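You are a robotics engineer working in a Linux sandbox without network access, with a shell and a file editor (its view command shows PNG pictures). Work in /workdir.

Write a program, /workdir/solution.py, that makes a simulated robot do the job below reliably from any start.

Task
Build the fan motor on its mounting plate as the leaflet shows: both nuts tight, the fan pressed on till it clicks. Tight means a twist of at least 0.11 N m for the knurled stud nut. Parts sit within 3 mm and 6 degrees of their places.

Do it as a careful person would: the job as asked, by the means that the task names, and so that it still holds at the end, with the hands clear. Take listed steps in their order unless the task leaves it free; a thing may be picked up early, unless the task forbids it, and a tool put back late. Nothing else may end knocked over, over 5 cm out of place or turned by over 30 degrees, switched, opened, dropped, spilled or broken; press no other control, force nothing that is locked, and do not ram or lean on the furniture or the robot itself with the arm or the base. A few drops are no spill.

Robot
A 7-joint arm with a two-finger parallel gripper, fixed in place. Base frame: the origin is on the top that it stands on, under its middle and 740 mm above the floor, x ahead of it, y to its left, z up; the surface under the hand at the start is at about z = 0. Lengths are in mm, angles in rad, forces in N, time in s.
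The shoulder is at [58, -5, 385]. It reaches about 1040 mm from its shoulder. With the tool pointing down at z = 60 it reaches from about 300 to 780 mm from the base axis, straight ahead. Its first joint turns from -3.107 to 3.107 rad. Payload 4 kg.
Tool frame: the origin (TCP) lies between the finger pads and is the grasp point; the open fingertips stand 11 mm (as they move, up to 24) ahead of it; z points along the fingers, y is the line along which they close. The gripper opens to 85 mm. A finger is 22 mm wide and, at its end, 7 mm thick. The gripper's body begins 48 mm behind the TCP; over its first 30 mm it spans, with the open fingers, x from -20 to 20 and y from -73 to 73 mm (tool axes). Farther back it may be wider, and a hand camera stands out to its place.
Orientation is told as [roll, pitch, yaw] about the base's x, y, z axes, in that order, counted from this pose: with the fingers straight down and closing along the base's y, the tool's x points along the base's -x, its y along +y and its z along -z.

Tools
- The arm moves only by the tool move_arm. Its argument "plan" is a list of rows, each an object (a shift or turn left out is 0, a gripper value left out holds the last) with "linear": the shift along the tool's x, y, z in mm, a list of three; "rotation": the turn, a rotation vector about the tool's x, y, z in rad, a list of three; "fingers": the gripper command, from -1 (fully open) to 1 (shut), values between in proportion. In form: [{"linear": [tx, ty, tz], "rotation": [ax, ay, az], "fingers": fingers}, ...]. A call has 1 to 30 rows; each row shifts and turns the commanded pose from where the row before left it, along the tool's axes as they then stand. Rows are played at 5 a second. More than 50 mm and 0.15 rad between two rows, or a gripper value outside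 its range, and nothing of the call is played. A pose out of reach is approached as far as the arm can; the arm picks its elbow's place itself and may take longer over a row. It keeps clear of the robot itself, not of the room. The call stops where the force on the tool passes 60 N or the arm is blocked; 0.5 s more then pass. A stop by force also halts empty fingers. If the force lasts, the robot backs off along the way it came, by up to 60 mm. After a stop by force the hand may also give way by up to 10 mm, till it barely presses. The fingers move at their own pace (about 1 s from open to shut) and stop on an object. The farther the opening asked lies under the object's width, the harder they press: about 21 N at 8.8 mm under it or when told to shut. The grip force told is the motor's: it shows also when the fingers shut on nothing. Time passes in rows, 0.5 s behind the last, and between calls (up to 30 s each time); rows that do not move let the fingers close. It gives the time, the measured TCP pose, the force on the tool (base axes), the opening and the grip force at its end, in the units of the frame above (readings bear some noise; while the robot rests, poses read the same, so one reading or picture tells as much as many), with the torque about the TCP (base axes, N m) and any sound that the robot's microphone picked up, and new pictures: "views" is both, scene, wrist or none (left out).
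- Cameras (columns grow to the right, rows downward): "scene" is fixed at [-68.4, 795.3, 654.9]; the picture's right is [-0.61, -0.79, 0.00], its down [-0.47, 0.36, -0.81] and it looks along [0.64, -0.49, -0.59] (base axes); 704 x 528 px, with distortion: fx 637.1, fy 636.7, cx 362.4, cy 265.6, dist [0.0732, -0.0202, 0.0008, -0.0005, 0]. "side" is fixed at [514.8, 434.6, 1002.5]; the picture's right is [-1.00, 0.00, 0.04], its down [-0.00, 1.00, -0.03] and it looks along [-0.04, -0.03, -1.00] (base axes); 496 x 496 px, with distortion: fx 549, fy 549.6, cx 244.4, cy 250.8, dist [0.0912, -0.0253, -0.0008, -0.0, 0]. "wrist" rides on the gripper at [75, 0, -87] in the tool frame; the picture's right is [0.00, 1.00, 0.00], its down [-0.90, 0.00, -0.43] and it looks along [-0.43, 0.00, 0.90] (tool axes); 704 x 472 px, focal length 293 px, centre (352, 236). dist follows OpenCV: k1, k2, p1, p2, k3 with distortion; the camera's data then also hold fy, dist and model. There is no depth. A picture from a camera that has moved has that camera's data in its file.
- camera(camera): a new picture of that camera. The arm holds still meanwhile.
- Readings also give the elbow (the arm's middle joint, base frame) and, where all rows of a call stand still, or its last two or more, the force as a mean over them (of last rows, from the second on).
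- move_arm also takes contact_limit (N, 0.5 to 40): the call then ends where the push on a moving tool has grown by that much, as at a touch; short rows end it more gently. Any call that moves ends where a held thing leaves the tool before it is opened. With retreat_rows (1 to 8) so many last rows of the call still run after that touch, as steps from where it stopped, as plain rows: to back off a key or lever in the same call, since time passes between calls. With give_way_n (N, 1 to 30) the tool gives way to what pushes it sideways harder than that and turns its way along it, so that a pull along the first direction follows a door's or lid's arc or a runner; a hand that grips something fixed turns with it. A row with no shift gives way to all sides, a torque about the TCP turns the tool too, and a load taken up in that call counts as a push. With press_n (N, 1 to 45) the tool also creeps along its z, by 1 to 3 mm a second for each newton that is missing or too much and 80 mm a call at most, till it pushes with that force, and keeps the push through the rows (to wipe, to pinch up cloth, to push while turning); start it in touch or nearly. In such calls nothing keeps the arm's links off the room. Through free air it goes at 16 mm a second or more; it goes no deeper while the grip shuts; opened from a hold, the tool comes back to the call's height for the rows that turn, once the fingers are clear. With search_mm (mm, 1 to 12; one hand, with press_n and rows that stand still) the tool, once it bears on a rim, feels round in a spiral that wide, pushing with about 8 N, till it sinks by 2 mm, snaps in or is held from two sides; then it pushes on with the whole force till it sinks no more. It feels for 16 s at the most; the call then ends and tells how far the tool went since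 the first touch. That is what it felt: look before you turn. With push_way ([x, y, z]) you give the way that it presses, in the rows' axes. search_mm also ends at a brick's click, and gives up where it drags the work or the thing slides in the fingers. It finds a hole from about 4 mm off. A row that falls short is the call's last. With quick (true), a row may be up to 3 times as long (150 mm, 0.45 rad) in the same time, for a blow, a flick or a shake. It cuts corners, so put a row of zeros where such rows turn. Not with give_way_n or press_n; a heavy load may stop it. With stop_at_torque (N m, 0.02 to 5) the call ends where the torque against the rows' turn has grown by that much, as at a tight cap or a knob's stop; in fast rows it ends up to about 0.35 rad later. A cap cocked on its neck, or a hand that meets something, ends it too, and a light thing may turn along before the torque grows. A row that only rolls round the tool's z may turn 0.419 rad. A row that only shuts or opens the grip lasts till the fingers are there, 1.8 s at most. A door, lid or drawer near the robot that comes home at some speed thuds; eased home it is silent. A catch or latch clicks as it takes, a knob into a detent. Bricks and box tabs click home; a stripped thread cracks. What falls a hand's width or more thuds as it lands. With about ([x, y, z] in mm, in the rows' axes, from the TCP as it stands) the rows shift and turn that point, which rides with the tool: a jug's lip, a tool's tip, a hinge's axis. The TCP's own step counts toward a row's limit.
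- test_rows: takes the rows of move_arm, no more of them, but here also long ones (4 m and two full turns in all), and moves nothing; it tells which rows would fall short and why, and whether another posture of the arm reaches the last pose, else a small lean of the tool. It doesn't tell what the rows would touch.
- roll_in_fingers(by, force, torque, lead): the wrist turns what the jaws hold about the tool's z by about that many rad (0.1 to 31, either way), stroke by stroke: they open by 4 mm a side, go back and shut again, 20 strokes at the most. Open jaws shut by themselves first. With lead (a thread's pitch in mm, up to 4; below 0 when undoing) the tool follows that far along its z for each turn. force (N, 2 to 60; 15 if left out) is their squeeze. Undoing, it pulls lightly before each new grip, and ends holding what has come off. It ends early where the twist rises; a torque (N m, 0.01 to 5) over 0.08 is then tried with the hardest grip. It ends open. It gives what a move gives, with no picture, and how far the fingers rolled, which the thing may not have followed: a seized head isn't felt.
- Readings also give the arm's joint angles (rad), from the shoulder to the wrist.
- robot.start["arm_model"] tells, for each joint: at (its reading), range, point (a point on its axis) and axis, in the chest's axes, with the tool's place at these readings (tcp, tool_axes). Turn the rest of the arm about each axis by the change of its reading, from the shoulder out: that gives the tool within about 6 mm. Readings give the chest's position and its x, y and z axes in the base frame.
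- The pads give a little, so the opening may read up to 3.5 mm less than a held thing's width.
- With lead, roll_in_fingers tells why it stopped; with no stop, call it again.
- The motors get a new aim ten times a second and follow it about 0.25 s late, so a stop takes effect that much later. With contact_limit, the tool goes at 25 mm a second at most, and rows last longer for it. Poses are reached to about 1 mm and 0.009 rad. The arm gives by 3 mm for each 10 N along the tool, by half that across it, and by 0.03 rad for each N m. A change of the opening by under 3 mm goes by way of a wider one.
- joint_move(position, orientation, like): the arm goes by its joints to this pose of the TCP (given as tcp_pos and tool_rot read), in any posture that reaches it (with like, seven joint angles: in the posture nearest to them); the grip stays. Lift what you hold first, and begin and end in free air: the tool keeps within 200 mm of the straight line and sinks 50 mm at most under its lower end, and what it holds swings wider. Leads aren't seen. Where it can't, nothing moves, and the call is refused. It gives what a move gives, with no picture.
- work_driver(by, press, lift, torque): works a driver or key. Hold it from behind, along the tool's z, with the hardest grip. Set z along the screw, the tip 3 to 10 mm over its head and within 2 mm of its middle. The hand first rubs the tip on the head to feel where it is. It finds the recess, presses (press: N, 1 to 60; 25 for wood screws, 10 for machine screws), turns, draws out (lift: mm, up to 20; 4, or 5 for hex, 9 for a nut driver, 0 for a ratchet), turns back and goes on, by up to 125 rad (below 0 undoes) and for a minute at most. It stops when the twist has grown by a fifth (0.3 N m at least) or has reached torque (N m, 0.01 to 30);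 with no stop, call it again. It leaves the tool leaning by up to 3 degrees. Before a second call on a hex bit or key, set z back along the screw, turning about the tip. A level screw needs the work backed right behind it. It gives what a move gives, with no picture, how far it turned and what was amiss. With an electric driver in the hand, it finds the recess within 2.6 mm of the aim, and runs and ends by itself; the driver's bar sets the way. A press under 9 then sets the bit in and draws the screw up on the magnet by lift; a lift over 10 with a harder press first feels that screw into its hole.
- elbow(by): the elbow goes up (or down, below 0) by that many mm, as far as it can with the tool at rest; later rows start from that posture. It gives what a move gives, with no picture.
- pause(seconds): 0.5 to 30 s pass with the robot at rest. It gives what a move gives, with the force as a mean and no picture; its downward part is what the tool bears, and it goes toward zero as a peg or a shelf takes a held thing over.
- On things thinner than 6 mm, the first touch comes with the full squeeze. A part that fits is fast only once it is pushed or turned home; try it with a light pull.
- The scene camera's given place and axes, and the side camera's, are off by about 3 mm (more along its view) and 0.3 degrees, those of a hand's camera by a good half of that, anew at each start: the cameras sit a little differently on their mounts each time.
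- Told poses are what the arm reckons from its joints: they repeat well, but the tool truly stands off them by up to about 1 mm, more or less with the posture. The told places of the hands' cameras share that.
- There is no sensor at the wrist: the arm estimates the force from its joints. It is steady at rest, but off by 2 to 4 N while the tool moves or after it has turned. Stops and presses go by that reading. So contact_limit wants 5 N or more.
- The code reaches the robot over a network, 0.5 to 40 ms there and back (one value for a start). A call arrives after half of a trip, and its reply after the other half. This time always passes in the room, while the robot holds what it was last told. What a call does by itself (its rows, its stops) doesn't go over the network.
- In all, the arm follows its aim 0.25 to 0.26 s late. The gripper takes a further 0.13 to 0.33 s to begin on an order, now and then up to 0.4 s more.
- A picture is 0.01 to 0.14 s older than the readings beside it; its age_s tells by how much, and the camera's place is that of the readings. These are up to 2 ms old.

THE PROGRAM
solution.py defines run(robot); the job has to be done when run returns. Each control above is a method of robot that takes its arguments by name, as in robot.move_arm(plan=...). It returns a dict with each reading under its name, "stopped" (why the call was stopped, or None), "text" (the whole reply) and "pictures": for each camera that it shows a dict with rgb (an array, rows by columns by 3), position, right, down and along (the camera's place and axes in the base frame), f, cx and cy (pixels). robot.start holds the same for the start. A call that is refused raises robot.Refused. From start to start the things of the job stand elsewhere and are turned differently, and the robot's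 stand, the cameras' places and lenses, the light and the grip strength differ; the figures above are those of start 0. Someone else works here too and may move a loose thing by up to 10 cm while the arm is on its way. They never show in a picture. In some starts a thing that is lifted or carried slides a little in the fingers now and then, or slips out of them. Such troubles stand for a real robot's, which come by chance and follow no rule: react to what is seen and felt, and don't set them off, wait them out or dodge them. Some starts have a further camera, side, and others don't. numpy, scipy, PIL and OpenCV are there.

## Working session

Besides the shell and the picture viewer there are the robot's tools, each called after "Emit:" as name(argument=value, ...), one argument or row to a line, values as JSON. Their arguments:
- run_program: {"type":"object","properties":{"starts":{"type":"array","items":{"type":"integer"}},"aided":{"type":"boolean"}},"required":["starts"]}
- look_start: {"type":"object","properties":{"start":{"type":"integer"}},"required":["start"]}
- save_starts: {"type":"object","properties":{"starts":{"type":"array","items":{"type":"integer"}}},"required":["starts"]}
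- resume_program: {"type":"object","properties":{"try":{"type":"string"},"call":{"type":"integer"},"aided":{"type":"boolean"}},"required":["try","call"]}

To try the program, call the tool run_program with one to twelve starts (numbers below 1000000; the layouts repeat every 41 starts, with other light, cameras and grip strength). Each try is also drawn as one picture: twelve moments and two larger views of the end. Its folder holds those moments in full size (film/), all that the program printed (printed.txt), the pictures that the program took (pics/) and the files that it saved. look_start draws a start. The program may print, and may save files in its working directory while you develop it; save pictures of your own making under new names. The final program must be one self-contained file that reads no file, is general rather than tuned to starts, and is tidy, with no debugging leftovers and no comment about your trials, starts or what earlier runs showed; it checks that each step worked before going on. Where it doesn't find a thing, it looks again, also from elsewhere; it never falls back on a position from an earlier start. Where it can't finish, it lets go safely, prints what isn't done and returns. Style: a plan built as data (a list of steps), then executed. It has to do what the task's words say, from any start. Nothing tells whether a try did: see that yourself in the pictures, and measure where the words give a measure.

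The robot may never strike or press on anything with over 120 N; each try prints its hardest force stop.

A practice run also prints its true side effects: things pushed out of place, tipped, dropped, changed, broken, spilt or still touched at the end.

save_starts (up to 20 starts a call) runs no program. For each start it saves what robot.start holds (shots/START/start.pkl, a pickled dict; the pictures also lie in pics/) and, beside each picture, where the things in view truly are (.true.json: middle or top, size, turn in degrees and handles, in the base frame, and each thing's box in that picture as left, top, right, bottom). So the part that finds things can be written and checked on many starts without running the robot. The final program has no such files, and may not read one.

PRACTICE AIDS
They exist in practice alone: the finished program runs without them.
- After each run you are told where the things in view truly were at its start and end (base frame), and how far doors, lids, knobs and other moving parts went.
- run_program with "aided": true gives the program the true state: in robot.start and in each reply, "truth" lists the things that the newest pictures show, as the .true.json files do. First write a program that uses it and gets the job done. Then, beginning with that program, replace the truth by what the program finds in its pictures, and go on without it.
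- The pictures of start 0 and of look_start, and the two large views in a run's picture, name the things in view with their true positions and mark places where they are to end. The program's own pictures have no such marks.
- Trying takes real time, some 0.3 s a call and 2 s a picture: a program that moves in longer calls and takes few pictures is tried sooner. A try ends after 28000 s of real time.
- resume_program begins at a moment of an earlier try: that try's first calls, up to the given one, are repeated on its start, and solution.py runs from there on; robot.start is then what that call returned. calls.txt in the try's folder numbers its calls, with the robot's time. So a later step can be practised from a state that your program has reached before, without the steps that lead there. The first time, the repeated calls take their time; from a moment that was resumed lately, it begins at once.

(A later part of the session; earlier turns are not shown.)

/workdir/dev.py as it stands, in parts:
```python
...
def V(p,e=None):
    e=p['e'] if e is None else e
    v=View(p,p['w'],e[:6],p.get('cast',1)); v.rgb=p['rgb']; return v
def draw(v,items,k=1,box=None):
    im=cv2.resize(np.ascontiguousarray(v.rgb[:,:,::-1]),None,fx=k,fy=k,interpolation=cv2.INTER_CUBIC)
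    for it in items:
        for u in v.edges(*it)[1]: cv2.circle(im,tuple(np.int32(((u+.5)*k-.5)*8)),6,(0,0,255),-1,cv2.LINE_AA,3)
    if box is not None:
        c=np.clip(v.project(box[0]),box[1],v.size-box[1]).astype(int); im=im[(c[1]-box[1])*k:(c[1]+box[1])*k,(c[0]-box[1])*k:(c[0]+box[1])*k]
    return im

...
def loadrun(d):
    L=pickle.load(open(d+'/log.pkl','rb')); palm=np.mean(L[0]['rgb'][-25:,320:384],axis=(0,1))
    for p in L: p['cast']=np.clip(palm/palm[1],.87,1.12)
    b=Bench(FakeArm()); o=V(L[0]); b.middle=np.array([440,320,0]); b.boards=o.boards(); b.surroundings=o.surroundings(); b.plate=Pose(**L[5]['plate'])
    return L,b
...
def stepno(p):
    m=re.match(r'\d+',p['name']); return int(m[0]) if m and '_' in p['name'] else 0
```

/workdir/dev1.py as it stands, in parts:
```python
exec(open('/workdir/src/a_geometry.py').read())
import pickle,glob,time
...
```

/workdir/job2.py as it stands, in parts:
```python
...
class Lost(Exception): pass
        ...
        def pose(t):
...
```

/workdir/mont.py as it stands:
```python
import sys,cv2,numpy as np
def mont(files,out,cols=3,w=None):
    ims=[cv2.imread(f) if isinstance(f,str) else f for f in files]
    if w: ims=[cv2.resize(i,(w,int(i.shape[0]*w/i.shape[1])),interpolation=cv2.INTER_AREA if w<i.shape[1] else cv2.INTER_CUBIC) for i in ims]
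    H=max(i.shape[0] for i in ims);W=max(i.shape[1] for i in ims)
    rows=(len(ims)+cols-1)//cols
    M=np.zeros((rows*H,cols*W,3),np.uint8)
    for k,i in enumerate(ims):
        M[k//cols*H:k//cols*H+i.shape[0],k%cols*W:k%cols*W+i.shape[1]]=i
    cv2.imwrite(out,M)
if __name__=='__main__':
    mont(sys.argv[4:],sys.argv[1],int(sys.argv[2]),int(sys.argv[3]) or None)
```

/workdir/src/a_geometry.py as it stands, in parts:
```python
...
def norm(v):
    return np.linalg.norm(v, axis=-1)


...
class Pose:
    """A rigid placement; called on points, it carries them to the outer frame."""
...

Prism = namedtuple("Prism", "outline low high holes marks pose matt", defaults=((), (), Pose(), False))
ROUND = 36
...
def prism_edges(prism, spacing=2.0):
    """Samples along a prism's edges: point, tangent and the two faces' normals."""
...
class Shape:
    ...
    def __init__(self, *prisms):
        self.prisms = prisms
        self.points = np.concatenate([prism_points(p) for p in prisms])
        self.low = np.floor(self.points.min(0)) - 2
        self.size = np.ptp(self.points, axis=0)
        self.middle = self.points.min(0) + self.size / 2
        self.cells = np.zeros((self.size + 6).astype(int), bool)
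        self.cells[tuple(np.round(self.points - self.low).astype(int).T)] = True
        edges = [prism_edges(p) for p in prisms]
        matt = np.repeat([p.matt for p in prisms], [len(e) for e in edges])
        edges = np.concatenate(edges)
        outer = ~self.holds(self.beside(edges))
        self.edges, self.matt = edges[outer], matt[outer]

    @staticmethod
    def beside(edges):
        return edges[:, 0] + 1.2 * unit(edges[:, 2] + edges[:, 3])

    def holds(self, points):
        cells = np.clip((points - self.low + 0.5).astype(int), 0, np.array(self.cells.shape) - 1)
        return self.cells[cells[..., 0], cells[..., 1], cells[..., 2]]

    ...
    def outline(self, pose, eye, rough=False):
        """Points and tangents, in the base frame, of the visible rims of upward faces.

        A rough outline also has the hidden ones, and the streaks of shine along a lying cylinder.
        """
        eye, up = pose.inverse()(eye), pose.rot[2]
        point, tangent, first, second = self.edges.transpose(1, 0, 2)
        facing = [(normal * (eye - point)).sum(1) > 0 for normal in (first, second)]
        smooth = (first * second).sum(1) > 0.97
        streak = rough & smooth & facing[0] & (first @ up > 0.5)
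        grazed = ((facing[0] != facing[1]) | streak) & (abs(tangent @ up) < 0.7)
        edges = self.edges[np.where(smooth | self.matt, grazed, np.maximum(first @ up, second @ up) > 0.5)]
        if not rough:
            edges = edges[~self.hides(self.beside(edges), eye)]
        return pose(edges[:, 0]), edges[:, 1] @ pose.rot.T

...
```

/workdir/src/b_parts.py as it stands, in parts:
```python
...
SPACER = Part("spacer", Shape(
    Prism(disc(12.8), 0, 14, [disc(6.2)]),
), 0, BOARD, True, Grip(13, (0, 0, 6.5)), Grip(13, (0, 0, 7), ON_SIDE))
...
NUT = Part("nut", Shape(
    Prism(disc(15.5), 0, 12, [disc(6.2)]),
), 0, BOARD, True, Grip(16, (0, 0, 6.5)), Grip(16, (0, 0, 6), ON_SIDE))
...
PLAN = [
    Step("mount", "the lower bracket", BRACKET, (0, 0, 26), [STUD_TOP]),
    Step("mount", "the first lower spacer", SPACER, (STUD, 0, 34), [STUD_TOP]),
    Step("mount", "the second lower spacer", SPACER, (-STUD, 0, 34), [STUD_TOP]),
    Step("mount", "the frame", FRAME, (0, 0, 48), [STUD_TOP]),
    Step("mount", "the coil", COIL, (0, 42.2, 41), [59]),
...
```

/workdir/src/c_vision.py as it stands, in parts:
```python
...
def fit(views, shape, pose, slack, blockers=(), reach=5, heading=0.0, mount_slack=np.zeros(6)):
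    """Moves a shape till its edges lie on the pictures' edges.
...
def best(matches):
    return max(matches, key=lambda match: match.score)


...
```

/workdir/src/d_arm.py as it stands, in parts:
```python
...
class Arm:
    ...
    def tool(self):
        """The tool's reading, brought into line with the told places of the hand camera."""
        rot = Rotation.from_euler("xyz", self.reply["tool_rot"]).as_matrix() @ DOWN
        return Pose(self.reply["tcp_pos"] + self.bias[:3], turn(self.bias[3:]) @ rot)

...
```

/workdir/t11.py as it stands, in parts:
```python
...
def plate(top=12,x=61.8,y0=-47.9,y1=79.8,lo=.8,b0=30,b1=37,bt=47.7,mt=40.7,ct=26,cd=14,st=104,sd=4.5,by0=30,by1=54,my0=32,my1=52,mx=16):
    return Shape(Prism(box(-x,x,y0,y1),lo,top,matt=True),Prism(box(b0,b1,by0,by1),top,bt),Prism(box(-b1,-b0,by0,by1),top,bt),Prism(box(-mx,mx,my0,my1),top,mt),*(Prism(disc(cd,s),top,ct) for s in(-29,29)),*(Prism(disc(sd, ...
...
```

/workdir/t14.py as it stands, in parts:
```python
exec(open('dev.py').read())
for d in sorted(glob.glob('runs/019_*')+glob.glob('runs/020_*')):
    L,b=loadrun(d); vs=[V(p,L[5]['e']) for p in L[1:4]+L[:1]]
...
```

```bash
cd /workdir; sed -n '/===== 7spacer/,/===== 8/p' runs/019_start20/trace.txt | cut -c1-220; head -1 runs/019_start20/sum.txt;  sed -n '/===== 10nut/,/===== 11/p' runs/019_start20/trace.txt | cut -c1-200 | tail -45
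```

```text
===== 7spacer_mount
219 343.5 9  [272.4, 254.9, 165.8] [0.0, 0.002, 0.0] e [ 0.2 -1.7  0.8] F [0.6, 0.1, -1.2] [0.21, 0.27, 0.07] w 85.1 0.0 
220 pic 7spacer_mount#34
222 348.8 4  [251.5, 256.0, 150.4] [-0.004, 0.002, -0.002] e [ 0.3 -0.9  0.4] F [-0.5, 0.3, -1.1] [0.1, -0.12, -0.14] w 23.2 0.0 
223 350.3 5  [251.3, 255.3, 56.4] [-0.004, 0.003, -0.002] e [ 0.1 -1.6  0.3] F [1.6, 0.6, -1.6] [-0.13, 0.24, -0.05] w 23.2 0.0 
224 pic 7spacer_mount#35
226 355.7 4  [251.9, 256.3, 55.4] [-0.004, 0.003, -0.002] e [ 0.3 -1.  -0.7] F [-0.2, -0.3, -1.1] [0.14, 0.03, -0.05] w 23.2 0.1 
227 357.3 5 {'contact_limit': 10} [252.3, 257.1, 35.3] [-0.004, 0.003, -0.002] e [ 0.7 -0.2  0.3] F [0.9, 0.7, -0.3] [0.03, 0.09, -0.03] w 23.2 0.0 
228 358.4 1  [251.5, 256.5, 35.2] [-0.002, 0.004, 0.007] e [-0.1 -0.8  0.2] F [0.3, -0.4, 0.9] [0.16, 0.01, 0.0] w 12.8 38.8 
229 359.9 5  [252.1, 256.4, 60.2] [-0.002, 0.003, 0.005] e [ 0.5 -0.9  0.2] F [-0.5, 1.4, -0.7] [-0.34, -0.08, -0.02] w 12.8 38.9 
230 361.2 4  [251.7, 255.9, 167.3] [-0.002, 0.002, 0.007] e [ 0.1 -1.4  0.1] F [1.3, 0.7, 1.5] [-0.12, 0.18, -0.07] w 12.8 38.8 
232 363.2 6  [413.3, 304.0, 166.5] [-0.003, 0.003, 0.014] e [ 1.  -0.4 -0.6] F [-0.2, 1.9, 0.8] [-0.21, 0.0, 0.05] w 12.8 38.4 
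233 364.4 3  [412.0, 303.8, 145.2] [-0.003, 0.003, 0.014] e [-0.3 -0.6  0.1] F [1.3, -0.5, -0.1] [0.11, 0.3, 0.12] w 12.8 38.8 
234 pic 7spacer_mount#36
235 365.6 3  [413.1, 303.3, 140.0] [-0.003, 0.005, 0.014] e [-0.1 -0.9  0.5] F [0.0, 0.2, 0.3] [-0.13, -0.06, 0.06] w 12.8 39.0 
236 366.7 3  [413.0, 303.1, 135.9] [-0.003, 0.005, 0.014] e [-0.2 -1.1 -0.6] F [0.9, -0.4, 1.2] [-0.04, 0.18, 0.12] w 12.8 39.0 
237 367.4 1 {'contact_limit': 10} [413.7, 303.3, 133.8] [-0.003, 0.005, 0.014] e [ 0.5 -0.9  0.3] F [0.3, 0.9, -1.3] [-0.09, -0.04, -0.05] w 12.8 38.7 
238 369.6 8  [414.0, 303.9, 130.5] [-0.003, 0.003, 0.014] e [ 0.8 -0.3  4. ] F [-1.6, -1.8, 7.7] [0.15, 0.02, -0.11] w 12.8 38.4 
239 370.3 1  [413.6, 303.5, 130.5] [-0.003, 0.003, 0.014] e [ 0.4 -0.7 -0.5] F [-0.3, 0.8, -1.2] [-0.05, -0.02, -0.17] w 12.8 38.9 
240 375.1 3 {'press_n': 8, 'search_mm': 3, 'push_way': [-0.0026450124157489743, 0.0014692498845784436, 0.9999954225965707]} [412.2, 303.9, 93.1] [-0.003, 0.005, 0.014] e [ -1.   -0.3 -37.9] F [-1.7, 0.0, 1.3] [0.01, -0.3
241 377.0 6 {'contact_limit': 10} [412.1, 304.0, 93.1] [-0.003, 0.005, 0.014] e [ 0.2 -0.8  5.1] F [0.0, 0.4, -0.7] [-0.01, 0.01, -0.05] w 12.8 38.7 ["stopped in row 6: the force on the tool changed by as much as was ask
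242 377.7 1  [412.1, 304.0, 93.1] [-0.003, 0.005, 0.014] e [ 0.2 -0.9 -0. ] F [0.1, 0.4, -1.0] [0.05, 0.01, -0.08] w 12.8 38.6 
243 378.8 1  [412.1, 304.0, 93.0] [-0.003, 0.005, 0.014] e [ 0.2 -0.9 -0.1] F [0.1, 0.0, -1.1] [0.1, 0.02, -0.09] w 17.6 0.0 
244 379.9 3  [411.9, 303.7, 112.9] [-0.002, 0.003, 0.014] e [ 0.  -1.2 -0.2] F [1.9, 1.2, -2.6] [-0.33, 0.27, -0.25] w 17.6 0.0 
245 381.0 3  [412.6, 304.0, 165.0] [-0.002, 0.002, 0.014] e [ 0.7 -0.9  0. ] F [1.4, 0.4, -3.7] [-0.01, 0.41, -0.3] w 17.6 0.1 
246 382.3 4  [413.3, 304.1, 164.8] [0.002, -0.004, 0.002] e [-0.1 -0.7 -0.2] F [0.5, -0.1, -3.2] [-0.05, 0.12, -0.3] w 85.1 0.1 
247 pic 7spacer_mount#37
===== 8bracket_mount
 cal 0.74 [ 1.   2.7 -0.6] [441.  304.5  -0.1] bias [-0.1  1.1 -0.1] [ 0.1 -1.5 -0.6]
417 662.5 19  [470.6, 303.6, 118.4] [0.004, -0.003, -2.357] e [ 0.6 -0.5  0.5] F [-0.7, -1.9, 0.6] [0.23, -0.36, -0.14] w 22.3 0.1 
418 pic 10nut_tighten#59
NUT 0.56 [469.58, 303.99, 89.35] [([469.0, 304.0, 95.0], 6.0)]
419 664.4 1  [470.2, 304.2, 118.4] [0.002, -0.002, -2.355] e [ 0.  -0.   0.3] F [-2.2, 0.8, 0.3] [0.21, -0.28, -0.2] w 16.0 39.4 
420 666.1 4  [470.2, 303.1, 118.1] [0.001, -0.002, 2.363] e [ 0.  -1.1  0. ] F [-1.1, -1.7, 1.2] [0.2, -0.14, -0.18] w 16.0 39.0 
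421 667.2 1  [470.2, 303.1, 118.2] [0.002, -0.001, 2.372] e [ 0.  -1.1  0.1] F [-0.4, -2.5, 0.0] [0.25, -0.23, -0.04] w 22.3 0.1 
422 669.1 4  [470.6, 303.2, 118.3] [-0.003, -0.002, -2.353] e [ 0.4 -1.   0.2] F [0.1, -2.4, -1.0] [0.3, -0.12, -0.29] w 22.3 0.0 
423 670.7 1  [470.2, 303.8, 118.5] [0.0, -0.004, -2.351] e [ 0.  -0.4  0.4] F [-2.6, 0.6, 0.3] [0.27, -0.21, -0.29] w 16.0 38.4 
424 672.4 4  [470.1, 303.3, 118.3] [0.001, -0.002, 2.363] e [-0.1 -0.9  0.2] F [-0.5, -1.4, 0.4] [0.26, -0.19, -0.22] w 16.0 38.9 
425 673.7 1  [470.4, 303.4, 118.5] [0.001, 0.0, 2.365] e [ 0.2 -0.8  0.4] F [-0.2, -1.6, 0.5] [0.08, -0.17, -0.17] w 21.6 0.1 
426 675.4 4  [470.1, 304.1, 117.7] [0.0, -0.004, -2.353] e [-0.1 -0.1 -0.4] F [-0.4, -1.8, 1.3] [0.27, -0.17, -0.31] w 21.6 0.0 
427 677.2 1  [469.9, 303.7, 118.5] [0.0, -0.004, -2.353] e [-0.3 -0.5  0.4] F [-1.0, 0.0, 0.2] [0.25, -0.15, -0.29] w 16.0 38.5 
428 679.0 4  [469.7, 303.4, 118.3] [0.002, -0.002, 2.37] e [-0.5 -0.8  0.2] F [-1.8, -1.4, 0.7] [0.41, -0.18, -0.28] w 16.0 39.3 
429 680.1 1  [470.2, 303.2, 118.6] [0.0, -0.002, 2.368] e [ 0.  -1.   0.5] F [-0.4, -1.8, 0.6] [0.19, -0.14, -0.18] w 21.6 0.1 
430 681.9 4  [471.3, 303.0, 118.6] [-0.004, -0.002, -2.351] e [ 1.1 -1.2  0.5] F [-0.3, -2.3, 0.8] [0.23, -0.16, -0.21] w 21.6 0.0 
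431 683.7 1  [469.7, 303.3, 118.3] [-0.005, -0.002, -2.349] e [-0.5 -0.9  0.2] F [-1.9, 0.8, 0.0] [0.31, -0.14, -0.17] w 16.0 39.2 
432 685.4 4  [469.6, 303.6, 118.1] [-0.002, -0.001, 2.363] e [-0.6 -0.6  0. ] F [-0.6, 0.8, 0.5] [0.26, 0.23, -0.14] w 16.0 38.9 
433 686.5 1  [470.5, 303.0, 118.2] [-0.002, 0.0, 2.37] e [ 0.3 -1.2  0.1] F [-1.7, -1.7, 1.2] [0.12, -0.39, -0.27] w 21.6 0.2 
434 687.6 3  [469.6, 302.7, 116.9] [-0.002, 0.0, 2.372] e [ 0.  -1.3  0.1] F [0.9, -1.9, 0.7] [0.34, 0.05, -0.05] w 21.6 0.1 
435 pic 10nut_tighten#60
436 692.0 19  [469.9, 302.9, 117.3] [0.002, 0.0, -2.358] e [ 0.3 -1.1  0.5] F [0.2, -0.8, 1.3] [0.16, -0.06, -0.28] w 21.6 0.1 
437 pic 10nut_tighten#61
NUT 0.55 [469.64, 304.05, 88.73] [([469.0, 304.0, 94.0], 8.0)]
438 693.9 1  [469.5, 303.2, 117.2] [0.002, -0.002, -2.357] e [-0.1 -0.7  0.2] F [-0.6, -0.9, 0.5] [0.23, -0.17, -0.17] w 15.7 39.0 
439 695.6 4  [470.3, 303.0, 117.2] [0.0, -0.002, 2.368] e [ 0.7 -0.9  0.2] F [-0.3, -1.9, 1.3] [0.24, -0.1, 0.13] w 16.0 38.9 
440 696.8 1  [470.3, 303.0, 117.1] [0.0, -0.002, 2.368] e [ 0.7 -0.9  0.1] F [-0.8, -1.5, 1.3] [0.25, -0.22, -0.04] w 21.6 0.1 
441 698.5 4  [470.1, 302.8, 116.3] [0.003, -0.004, -2.355] e [ 0.5 -1.1 -0.7] F [0.8, -0.9, 0.9] [0.09, -0.03, -0.09] w 21.6 0.2 
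442 700.1 1  [469.7, 303.2, 117.6] [0.002, -0.004, -2.353] e [ 0.1 -0.7  0.6] F [-0.3, -0.7, -0.5] [0.19, -0.02, -0.23] w 16.0 38.6 
443 701.9 4  [470.2, 303.0, 117.6] [0.002, -0.002, 2.37] e [ 0.6 -0.9  0.6] F [-1.4, -2.3, 1.2] [0.17, -0.34, -0.02] w 16.0 38.7 
444 703.6 1  [470.2, 303.0, 117.5] [0.002, -0.002, 2.366] e [ 0.6 -0.9  0.5] F [-1.7, -1.4, 1.4] [0.12, -0.35, -0.16] w 21.6 0.0 
445 705.3 4  [470.2, 302.8, 117.5] [-0.004, -0.003, -2.351] e [ 0.6 -1.1  0.5] F [-0.6, -1.4, 0.7] [0.3, -0.19, -0.03] w 21.6 0.0 
446 707.1 1  [469.7, 303.3, 117.4] [-0.005, -0.003, -2.351] e [ 0.1 -0.6  0.4] F [-0.5, -1.4, 0.1] [0.31, -0.07, -0.13] w 16.0 39.1 
447 708.9 4  [470.0, 303.2, 117.4] [0.0, -0.004, 2.375] e [ 0.4 -0.7  0.4] F [0.2, -2.2, 1.1] [0.36, -0.07, -0.13] w 16.0 38.9 
448 710.3 1  [470.0, 303.2, 117.4] [0.002, -0.003, 2.365] e [ 0.4 -0.7  0.4] F [0.4, -2.7, 0.3] [0.37, -0.12, -0.28] w 21.6 0.0 
449 712.0 4  [469.7, 302.8, 117.2] [0.002, -0.003, -2.353] e [ 0.1 -1.1  0.2] F [-1.2, -1.8, 0.6] [0.28, -0.3, -0.03] w 21.6 0.2 
450 713.7 1  [469.5, 303.0, 117.2] [0.0, -0.004, -2.351] e [-0.1 -0.9  0.2] F [-1.2, -1.9, 0.7] [0.2, -0.29, 0.05] w 16.0 39.0 
451 715.5 4  [470.2, 303.1, 117.2] [0.003, 0.002, 2.368] e [ 0.6 -0.8  0.2] F [-0.3, -0.6, 0.9] [0.11, -0.18, -0.24] w 16.0 39.0 
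452 716.6 1  [470.2, 303.0, 117.1] [0.003, 0.0, 2.368] e [ 0.6 -0.9  0.1] F [-0.2, -1.5, 1.7] [0.25, -0.14, -0.28] w 21.6 0.1 
453 717.7 3  [470.2, 303.3, 116.0] [0.003, 0.0, 2.368] e [ 0.6 -0.8 -0.2] F [-0.5, -1.3, 1.2] [0.28, -0.19, -0.11] w 21.6 0.1 
454 pic 10nut_tighten#62
455 722.1 19  [470.0, 302.4, 115.8] [0.0, -0.001, -2.356] e [ 0.4 -1.7 -0.4] F [-1.6, -3.1, 1.3] [0.3, -0.39, -0.08] w 21.6 0.0 
456 pic 10nut_tighten#63
NUT 0.51 [469.75, 303.93, 88.5] [([469.0, 304.0, 94.0], -29.0)]
457 723.3 3  [470.1, 303.3, 164.9] [0.0, -0.001, -2.356] e [ 0.4 -0.4 -0.1] F [-0.1, -1.5, 0.2] [0.08, -0.12, -0.36] w 21.6 0.1 
===== 11nut_mount
```

```bash
cd /workdir; python3 - <<'E'
s=open('src/a_geometry.py').read()
s=s.replace('"outline low high holes marks pose matt", defaults=((), (), Pose(), False)','"outline low high holes marks pose", defaults=((), (), Pose())')
s=s.replace('''        edges = [prism_edges(p) for p in prisms]
        matt = np.repeat([p.matt for p in prisms], [len(e) for e in edges])
        edges = np.concatenate(edges)
        outer = ~self.holds(self.beside(edges))
        self.edges, self.matt = edges[outer], matt[outer]
''','''        edges = np.concatenate([prism_edges(p) for p in prisms])
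        self.edges = edges[~self.holds(self.beside(edges))]
''').replace('smooth | self.matt','smooth')
open('src/a_geometry.py','w').write(s)
E
grep -ho " [0-9]*[a-z]* .*H0[^ ]* [^ ]* [^ ]*" runs/019_*/sum.txt | sed 's/ A.*H/ H/' | sort -k1.2 | awk '{printf "%s | ", $0} NR%4==0{print ""}'
cat > t15.py <<'E'
exec(open('dev.py').read())
ims=[]
for d in sorted(glob.glob('runs/019_*'))[1:]:
    L,b=loadrun(d)
    for p in L[6:]:
        k=stepno(p); part=PLAN[k].part
        if 'mount' in p['name'] and norm(p['tcp'][:2]-b.plate.pos[:2])<60 and p['w']<20 and part in(SPACER,NUT):
            v=V(p); pose=v.tool@Pose(**p['held'])
            m=best(fit([v],part.shape,pose+s*Z,[.15,1,5,0,0,0],heading=v.tool.yaw,reach=4) for s in(0,-3,-6,-9))
            im=draw(v,[(part.shape,m.pose)],3,(pose(part.shape.middle),30)).copy(); cv2.putText(im,f"{d[-2:]} {k} {m.score:.2f} {m.pose.pos[2]-pose.pos[2]:.1f}",(1,12),0,.5,(0,255,255),1); ims.append(im)
mont(ims,'v/a.png',8)
E
python3 t15.py
```

```text
 0bracket H0.65(1.0 -1.2 0.8)s-0.2 |  0bracket H0.68(0.1 -1.6 0.5)s-0.7 |  0bracket H0.69(1.1 0.8 -0.4)s-0.3 |  0bracket H0.70(-0.1 0.7 -0.1)s-0.5 | 
 0bracket H0.71(-1.0 0.2 0.6)s-0.3 |  0bracket H0.73(-0.6 -0.2 1.1)s-0.7 |  11nut H0.53(-0.7 -0.5 -0.5)s0.2 |  11nut H0.53(-0.7 0.7 -1.0)s0.2 | 
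 11nut H0.55(-0.5 1.1 -0.0)s0.2 |  11nut H0.58(-0.8 0.2 -0.5)s-0.1 |  13fan H0.72(0.5 1.2 0.1)s-0.6 |  13fan H0.74(0.3 -1.5 0.2)s-0.2 | 
 13fan H0.75(0.7 -2.1 0.5)s-0.5 |  13fan H0.76(-1.7 0.3 0.2)s-0.4 |  1spacer H0.74(0.4 0.6 -0.2)s0.5 |  1spacer H0.75(-0.5 -0.3 -0.1)s-0.4 | 
 1spacer H0.77(0.5 -1.3 0.3)s-0.7 |  1spacer H0.85(1.2 1.1 0.4)s-0.4 |  1spacer H0.86(-0.6 -0.2 0.7)s-1.0 |  2spacer H0.76(0.7 0.1 0.7)s-0.8 | 
 2spacer H0.77(-0.8 -0.1 0.6)s-0.5 |  2spacer H0.78(0.6 -1.2 -0.6)s-0.1 |  2spacer H0.84(0.9 1.3 0.7)s-0.7 |  2spacer H0.85(-0.2 -0.4 -0.0)s-0.5 | 
 3frame H0.59(-0.2 -0.8 0.8)s-0.8 |  3frame H0.68(-0.6 0.2 0.2)s-0.3 |  3frame H0.68(0.0 0.3 0.7)s-0.4 |  3frame H0.74(0.7 0.9 0.4)s-0.4 | 
 3frame H0.78(-0.8 -0.1 0.6)s-0.7 |  4coil H0.76(0.3 0.3 0.1)s0.0 |  4coil H0.76(1.1 1.3 0.3)s-0.2 |  4coil H0.78(-1.5 -0.3 1.5)s-1.0 | 
 4coil H0.81(-0.7 -0.3 0.7)s-0.2 |  4coil H0.82(0.5 -1.4 -0.2)s-0.1 |  5rotor H0.53(0.8 0.8 0.6)s-0.2 |  5rotor H0.55(0.1 -1.3 0.8)s-0.4 | 
 5rotor H0.56(-0.8 -0.4 0.8)s-0.8 |  5rotor H0.58(-0.3 -0.3 0.9)s-0.4 |  5rotor H0.68(0.4 -0.1 0.3)s-0.1 |  6spacer H0.33(-0.7 1.6 -3.1)s0.0 | 
 6spacer H0.76(0.5 -0.2 -0.5)s0.4 |  6spacer H0.78(-0.5 -0.1 0.6)s-0.3 |  6spacer H0.82(0.1 -1.3 0.4)s-1.1 |  6spacer H0.89(0.3 1.1 1.0)s-0.4 | 
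 7spacer H0.76(0.9 -0.1 0.1)s0.1 |  7spacer H0.80(-0.1 -1.9 0.4)s-0.1 |  7spacer H0.80(-0.9 0.3 0.2)s-0.2 |  7spacer H0.85(-0.3 -0.3 0.9)s-0.8 | 
 7spacer H0.85(1.1 1.1 0.7)s-0.6 |  8bracket H0.60(0.3 0.4 0.3)s2.6 |  8bracket H0.65(0.5 0.2 -0.6)s0.4 |  8bracket H0.69(1.0 1.0 -0.2)s0.2 | 
 8bracket H0.71(0.4 -1.5 -0.4)s0.6 |  8bracket H0.75(-0.2 0.1 0.4)s-0.7 |  9nut H0.55(-0.8 0.1 0.8)s-0.3 |  9nut H0.59(-0.8 -0.7 -0.6)s1.7 | 
 9nut H0.63(-1.1 0.2 0.3)s-0.1 |  9nut H0.64(-0.6 -0.8 -0.1)s0.2 | 
```

View /workdir/v/a.png

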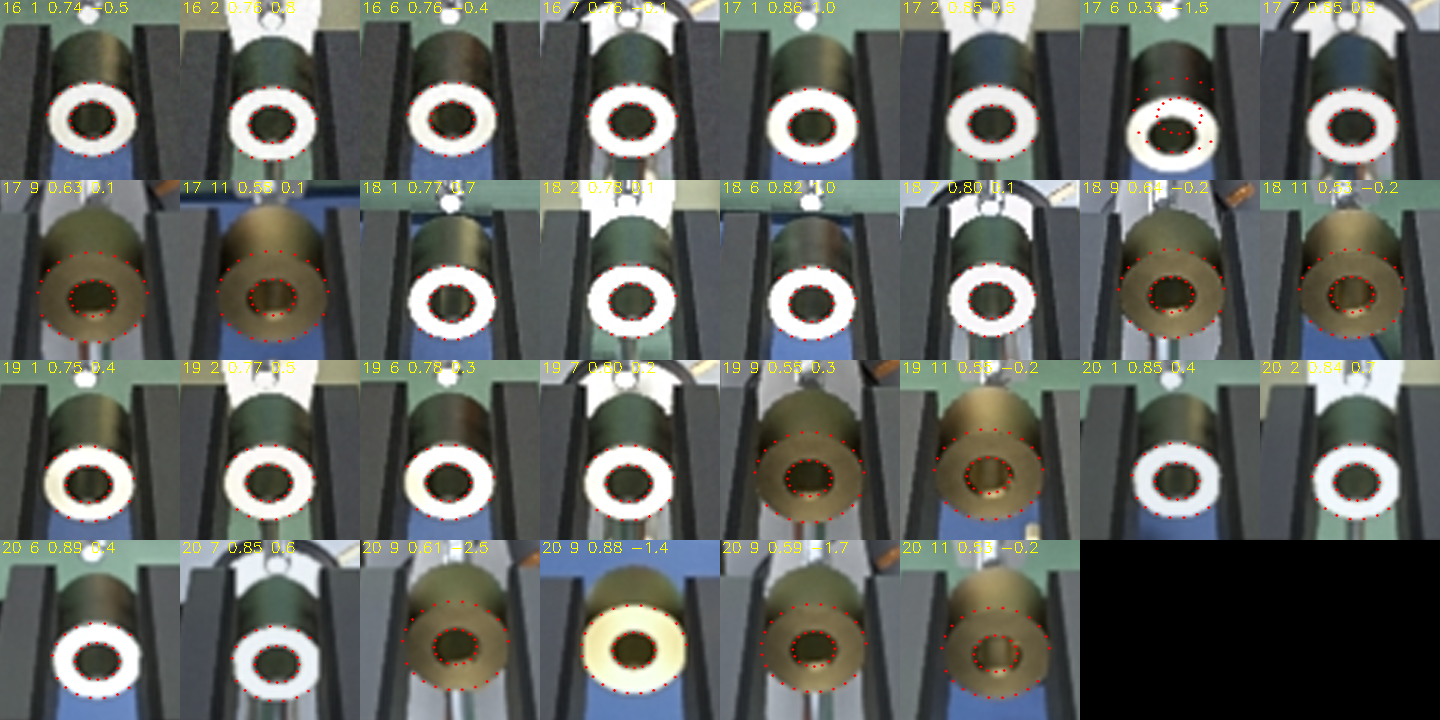

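```bash
cd /workdir; cat runs/019_start20/printed.txt; grep 9nut runs/019_start20/sum.txt | cut -c1-600; sed -n '/===== 9nut/,/===== 10/p' runs/019_start20/trace.txt | cut -c1-250 | tail -32;  sed -n '/===== 6spacer/,/===== 7/p' runs/019_start17/trace.txt | cut -c1-250 | head -13
```

```text
Mounting the first nut: the plate has moved.
420 9nut A0.75(1.2 0.9 0.0) H0.61(-0.4 0.5 -0.8)s2.5 P0.44(0.8 -0.2 H0.59(-0.8 -0.7 -0.6)s1.7 P0.59(0.5 -0.4 F1 41.6 P0.67(1.5 -0.1 S0.92 -1.5
284 pic 9nut_mount#43
286 434.7 4  [294.3, 359.7, 53.8] [0.0, 0.002, -0.002] e [ 0.1 -1.2 -0.2] F [0.7, 1.3, 0.1] [-0.19, -0.03, -0.12] w 25.9 0.0 
287 436.0 4 {'contact_limit': 10} [294.4, 359.1, 34.9] [0.0, 0.002, -0.002] e [ 0.2 -1.8 -0. ] F [0.0, -1.0, -0.3] [0.19, 0.04, 0.14] w 25.9 0.0 
288 437.3 1  [293.7, 360.2, 34.9] [0.0, 0.002, -0.002] e [-0.5 -0.7 -0. ] F [0.7, -1.1, -0.2] [0.24, 0.05, 0.06] w 16.0 38.9 
289 438.9 5  [294.6, 359.1, 59.9] [0.0, 0.002, -0.002] e [ 0.4 -1.8 -0. ] F [0.5, -0.9, -0.5] [0.21, 0.02, -0.1] w 16.0 38.9 
290 440.2 4  [295.0, 360.4, 167.6] [0.0, 0.002, -0.002] e [ 0.8 -0.5  0.7] F [0.8, -0.3, -1.0] [0.1, 0.1, -0.1] w 16.0 38.9 
292 446.9 30  [456.9, 308.3, 166.4] [-0.004, -0.002, -2.864] e [-15.1   3.4  -0.4] F [6.4, 3.1, 1.4] [0.11, 0.89, -0.16] w 16.0 38.7 
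293 448.8 7  [472.0, 303.9, 166.4] [0.0, 0.0, -3.133] e [-0.  -1.  -0.4] F [6.2, 1.3, 1.8] [0.54, 0.98, -0.23] w 16.0 39.1 
294 449.9 3  [472.3, 304.0, 144.6] [0.0, 0.0, -3.133] e [ 0.3 -0.9 -0.2] F [7.1, 1.7, 0.6] [0.42, 1.11, -0.14] w 16.0 38.3 
295 pic 9nut_mount#44
296 451.5 5  [472.2, 304.0, 260.5] [0.0, 0.0, -3.134] e [ 0.2 -0.9  0.5] F [6.1, 2.5, 1.4] [0.4, 0.98, -0.32] w 16.0 38.9 
297 458.3 30  [463.3, 318.0, 260.1] [-0.002, 0.0, -0.263] e [ 1.1 -2.3  0.1] F [1.2, 0.2, 0.9] [-0.04, 0.04, -0.04] w 16.0 39.1 
298 460.2 7  [462.9, 319.2, 259.4] [0.0, 0.0, -0.004] e [ 0.7 -1.1 -0.6] F [0.4, -1.2, -0.1] [0.25, 0.06, -0.12] w 16.0 38.7 
299 pic 9nut_mount#45
301 475.1 30  [470.3, 305.1, 177.1] [-0.001, -0.003, -2.863] e [-0.9  0.4  7.8] F [5.7, 1.5, 1.8] [0.43, 0.84, -0.14] w 16.0 38.9 
302 477.0 7  [471.2, 305.0, 169.7] [-0.004, -0.002, -3.133] e [0.  0.3 0.4] F [5.2, 1.3, 0.9] [0.38, 0.91, -0.15] w 16.0 38.7 
303 478.1 3  [470.9, 304.1, 147.3] [-0.004, -0.004, -3.133] e [-0.3 -0.6 -0. ] F [5.8, 2.5, 2.4] [0.32, 0.67, -0.15] w 16.0 38.9 
304 pic 9nut_mount#46
305 479.3 3  [470.3, 303.6, 144.3] [-0.004, -0.002, -3.133] e [-0.  -1.4  0.3] F [6.0, 2.3, 1.0] [0.31, 0.82, 0.02] w 16.0 39.0 
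306 480.4 3  [470.4, 303.5, 140.5] [-0.004, -0.004, -3.133] e [ 0.1 -1.5 -0.5] F [6.1, 1.2, 1.1] [0.54, 0.98, -0.17] w 16.0 39.0 
307 481.1 1 {'contact_limit': 10} [470.8, 303.9, 138.6] [0.005, 0.002, -3.133] e [ 0.5 -1.1  0.6] F [0.2, 1.0, 0.0] [-0.05, -0.05, -0.08] w 16.0 38.4 
308 483.1 7  [470.4, 304.1, 132.8] [0.005, 0.002, -3.133] e [ 0.1 -0.9  1.8] F [-0.5, 1.3, 3.6] [-0.37, 0.21, 0.17] w 16.0 39.2 
309 483.8 1 {'contact_limit': 10} [470.3, 304.1, 132.5] [0.005, 0.002, -3.133] e [-0.  -0.9  4.5] F [-2.4, -1.6, 9.5] [-0.13, 0.06, -0.03] w 16.0 38.7 
310 486.1 9 {'contact_limit': 10} [469.6, 303.6, 123.1] [0.007, 0.0, -3.133] e [-0.7 -1.4  3.6] F [-4.0, -3.6, 6.2] [0.14, -0.23, -0.05] w 16.0 38.5 
311 486.8 1  [469.6, 303.6, 123.1] [0.007, 0.0, -3.133] e [-0.7 -1.4 -0. ] F [-2.2, -2.8, -2.4] [0.27, -0.28, -0.08] w 16.0 39.2 
312 488.2 1  [470.4, 304.2, 124.0] [0.007, 0.0, -3.133] e [ 0.1 -0.8  0.9] F [0.1, -1.2, -0.2] [0.11, -0.09, -0.14] w 21.6 0.1 
313 489.3 3  [470.5, 304.2, 143.6] [0.007, 0.0, -3.133] e [ 0.2 -0.8  0.5] F [1.4, -1.3, 0.7] [0.2, 0.05, -0.25] w 21.6 0.1 
314 490.4 3  [470.3, 304.4, 165.7] [0.005, 0.0, -3.133] e [-0.  -0.6  0.7] F [0.5, -0.9, -0.5] [0.12, 0.08, -0.34] w 21.6 0.1 
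315 496.9 30  [470.5, 304.7, 165.6] [-0.002, -0.002, -0.272] e [0.9 0.3 0.6] F [-4.9, -4.9, -1.2] [0.19, -0.84, -0.05] w 85.1 0.1 
316 499.1 8  [470.5, 304.7, 165.4] [-0.003, 0.002, -0.002] e [0.9 0.3 0.4] F [-7.4, -5.0, -0.4] [0.0, -1.23, -0.01] w 85.1 0.1 
317 pic 9nut_mount#47
===== 10nut_tighten
===== 6spacer_mount
209 314.4 6  [311.5, 302.3, 164.9] [0.002, -0.002, 0.0] e [ 0.5  0.1 -0.1] F [1.0, -1.7, 0.2] [0.09, 0.19, 0.05] w 84.8 0.1 
210 pic 6spacer_mount#33
212 320.0 4  [291.2, 302.8, 149.3] [0.002, 0.0, -0.002] e [ 0.4  0.7 -0.7] F [0.6, -1.6, -0.5] [0.19, -0.09, 0.19] w 23.1 0.1 
213 321.5 5  [292.1, 302.1, 55.8] [0.002, 0.0, -0.002] e [ 1.3 -0.  -0.3] F [0.1, -0.7, 0.4] [-0.07, 0.21, 0.15] w 23.1 0.1 
214 pic 6spacer_mount#34
216 327.7 4  [291.9, 302.0, 55.8] [0.002, 0.0, -0.002] e [ 0.7  0.1 -0.3] F [0.3, -0.6, 0.2] [-0.07, 0.19, 0.13] w 23.1 0.0 
217 329.2 5 {'contact_limit': 10} [291.6, 301.7, 34.6] [0.002, 0.002, -0.002] e [ 0.4 -0.2 -0.4] F [0.4, -0.6, -0.7] [0.09, -0.02, 0.1] w 23.1 0.0 
218 330.4 1  [291.7, 301.7, 34.7] [0.002, 0.0, -0.002] e [ 0.5 -0.2 -0.3] F [0.7, -0.4, -0.5] [0.02, 0.02, 0.05] w 12.7 24.1 
219 331.9 5  [292.4, 302.0, 60.1] [0.002, 0.0, -0.002] e [1.2 0.1 0.1] F [-0.3, 0.4, -1.1] [-0.19, -0.28, -0.09] w 12.7 24.6 
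220 333.2 4  [291.6, 301.6, 166.7] [0.002, 0.002, -0.002] e [ 0.4 -0.3 -0. ] F [-1.0, 0.4, -1.6] [-0.27, -0.13, -0.12] w 12.7 25.2 
222 335.4 7  [469.8, 304.8, 166.8] [0.0, 0.002, -0.002] e [ 0.5  0.2 -0.1] F [-0.7, 0.1, -0.3] [-0.29, -0.17, -0.15] w 12.7 24.6 
223 336.5 3  [469.8, 304.4, 144.8] [0.003, -0.003, 0.003] e [ 0.5 -0.2 -0.1] F [0.3, 0.0, 0.5] [0.04, -0.26, -0.05] w 12.7 24.9 
```

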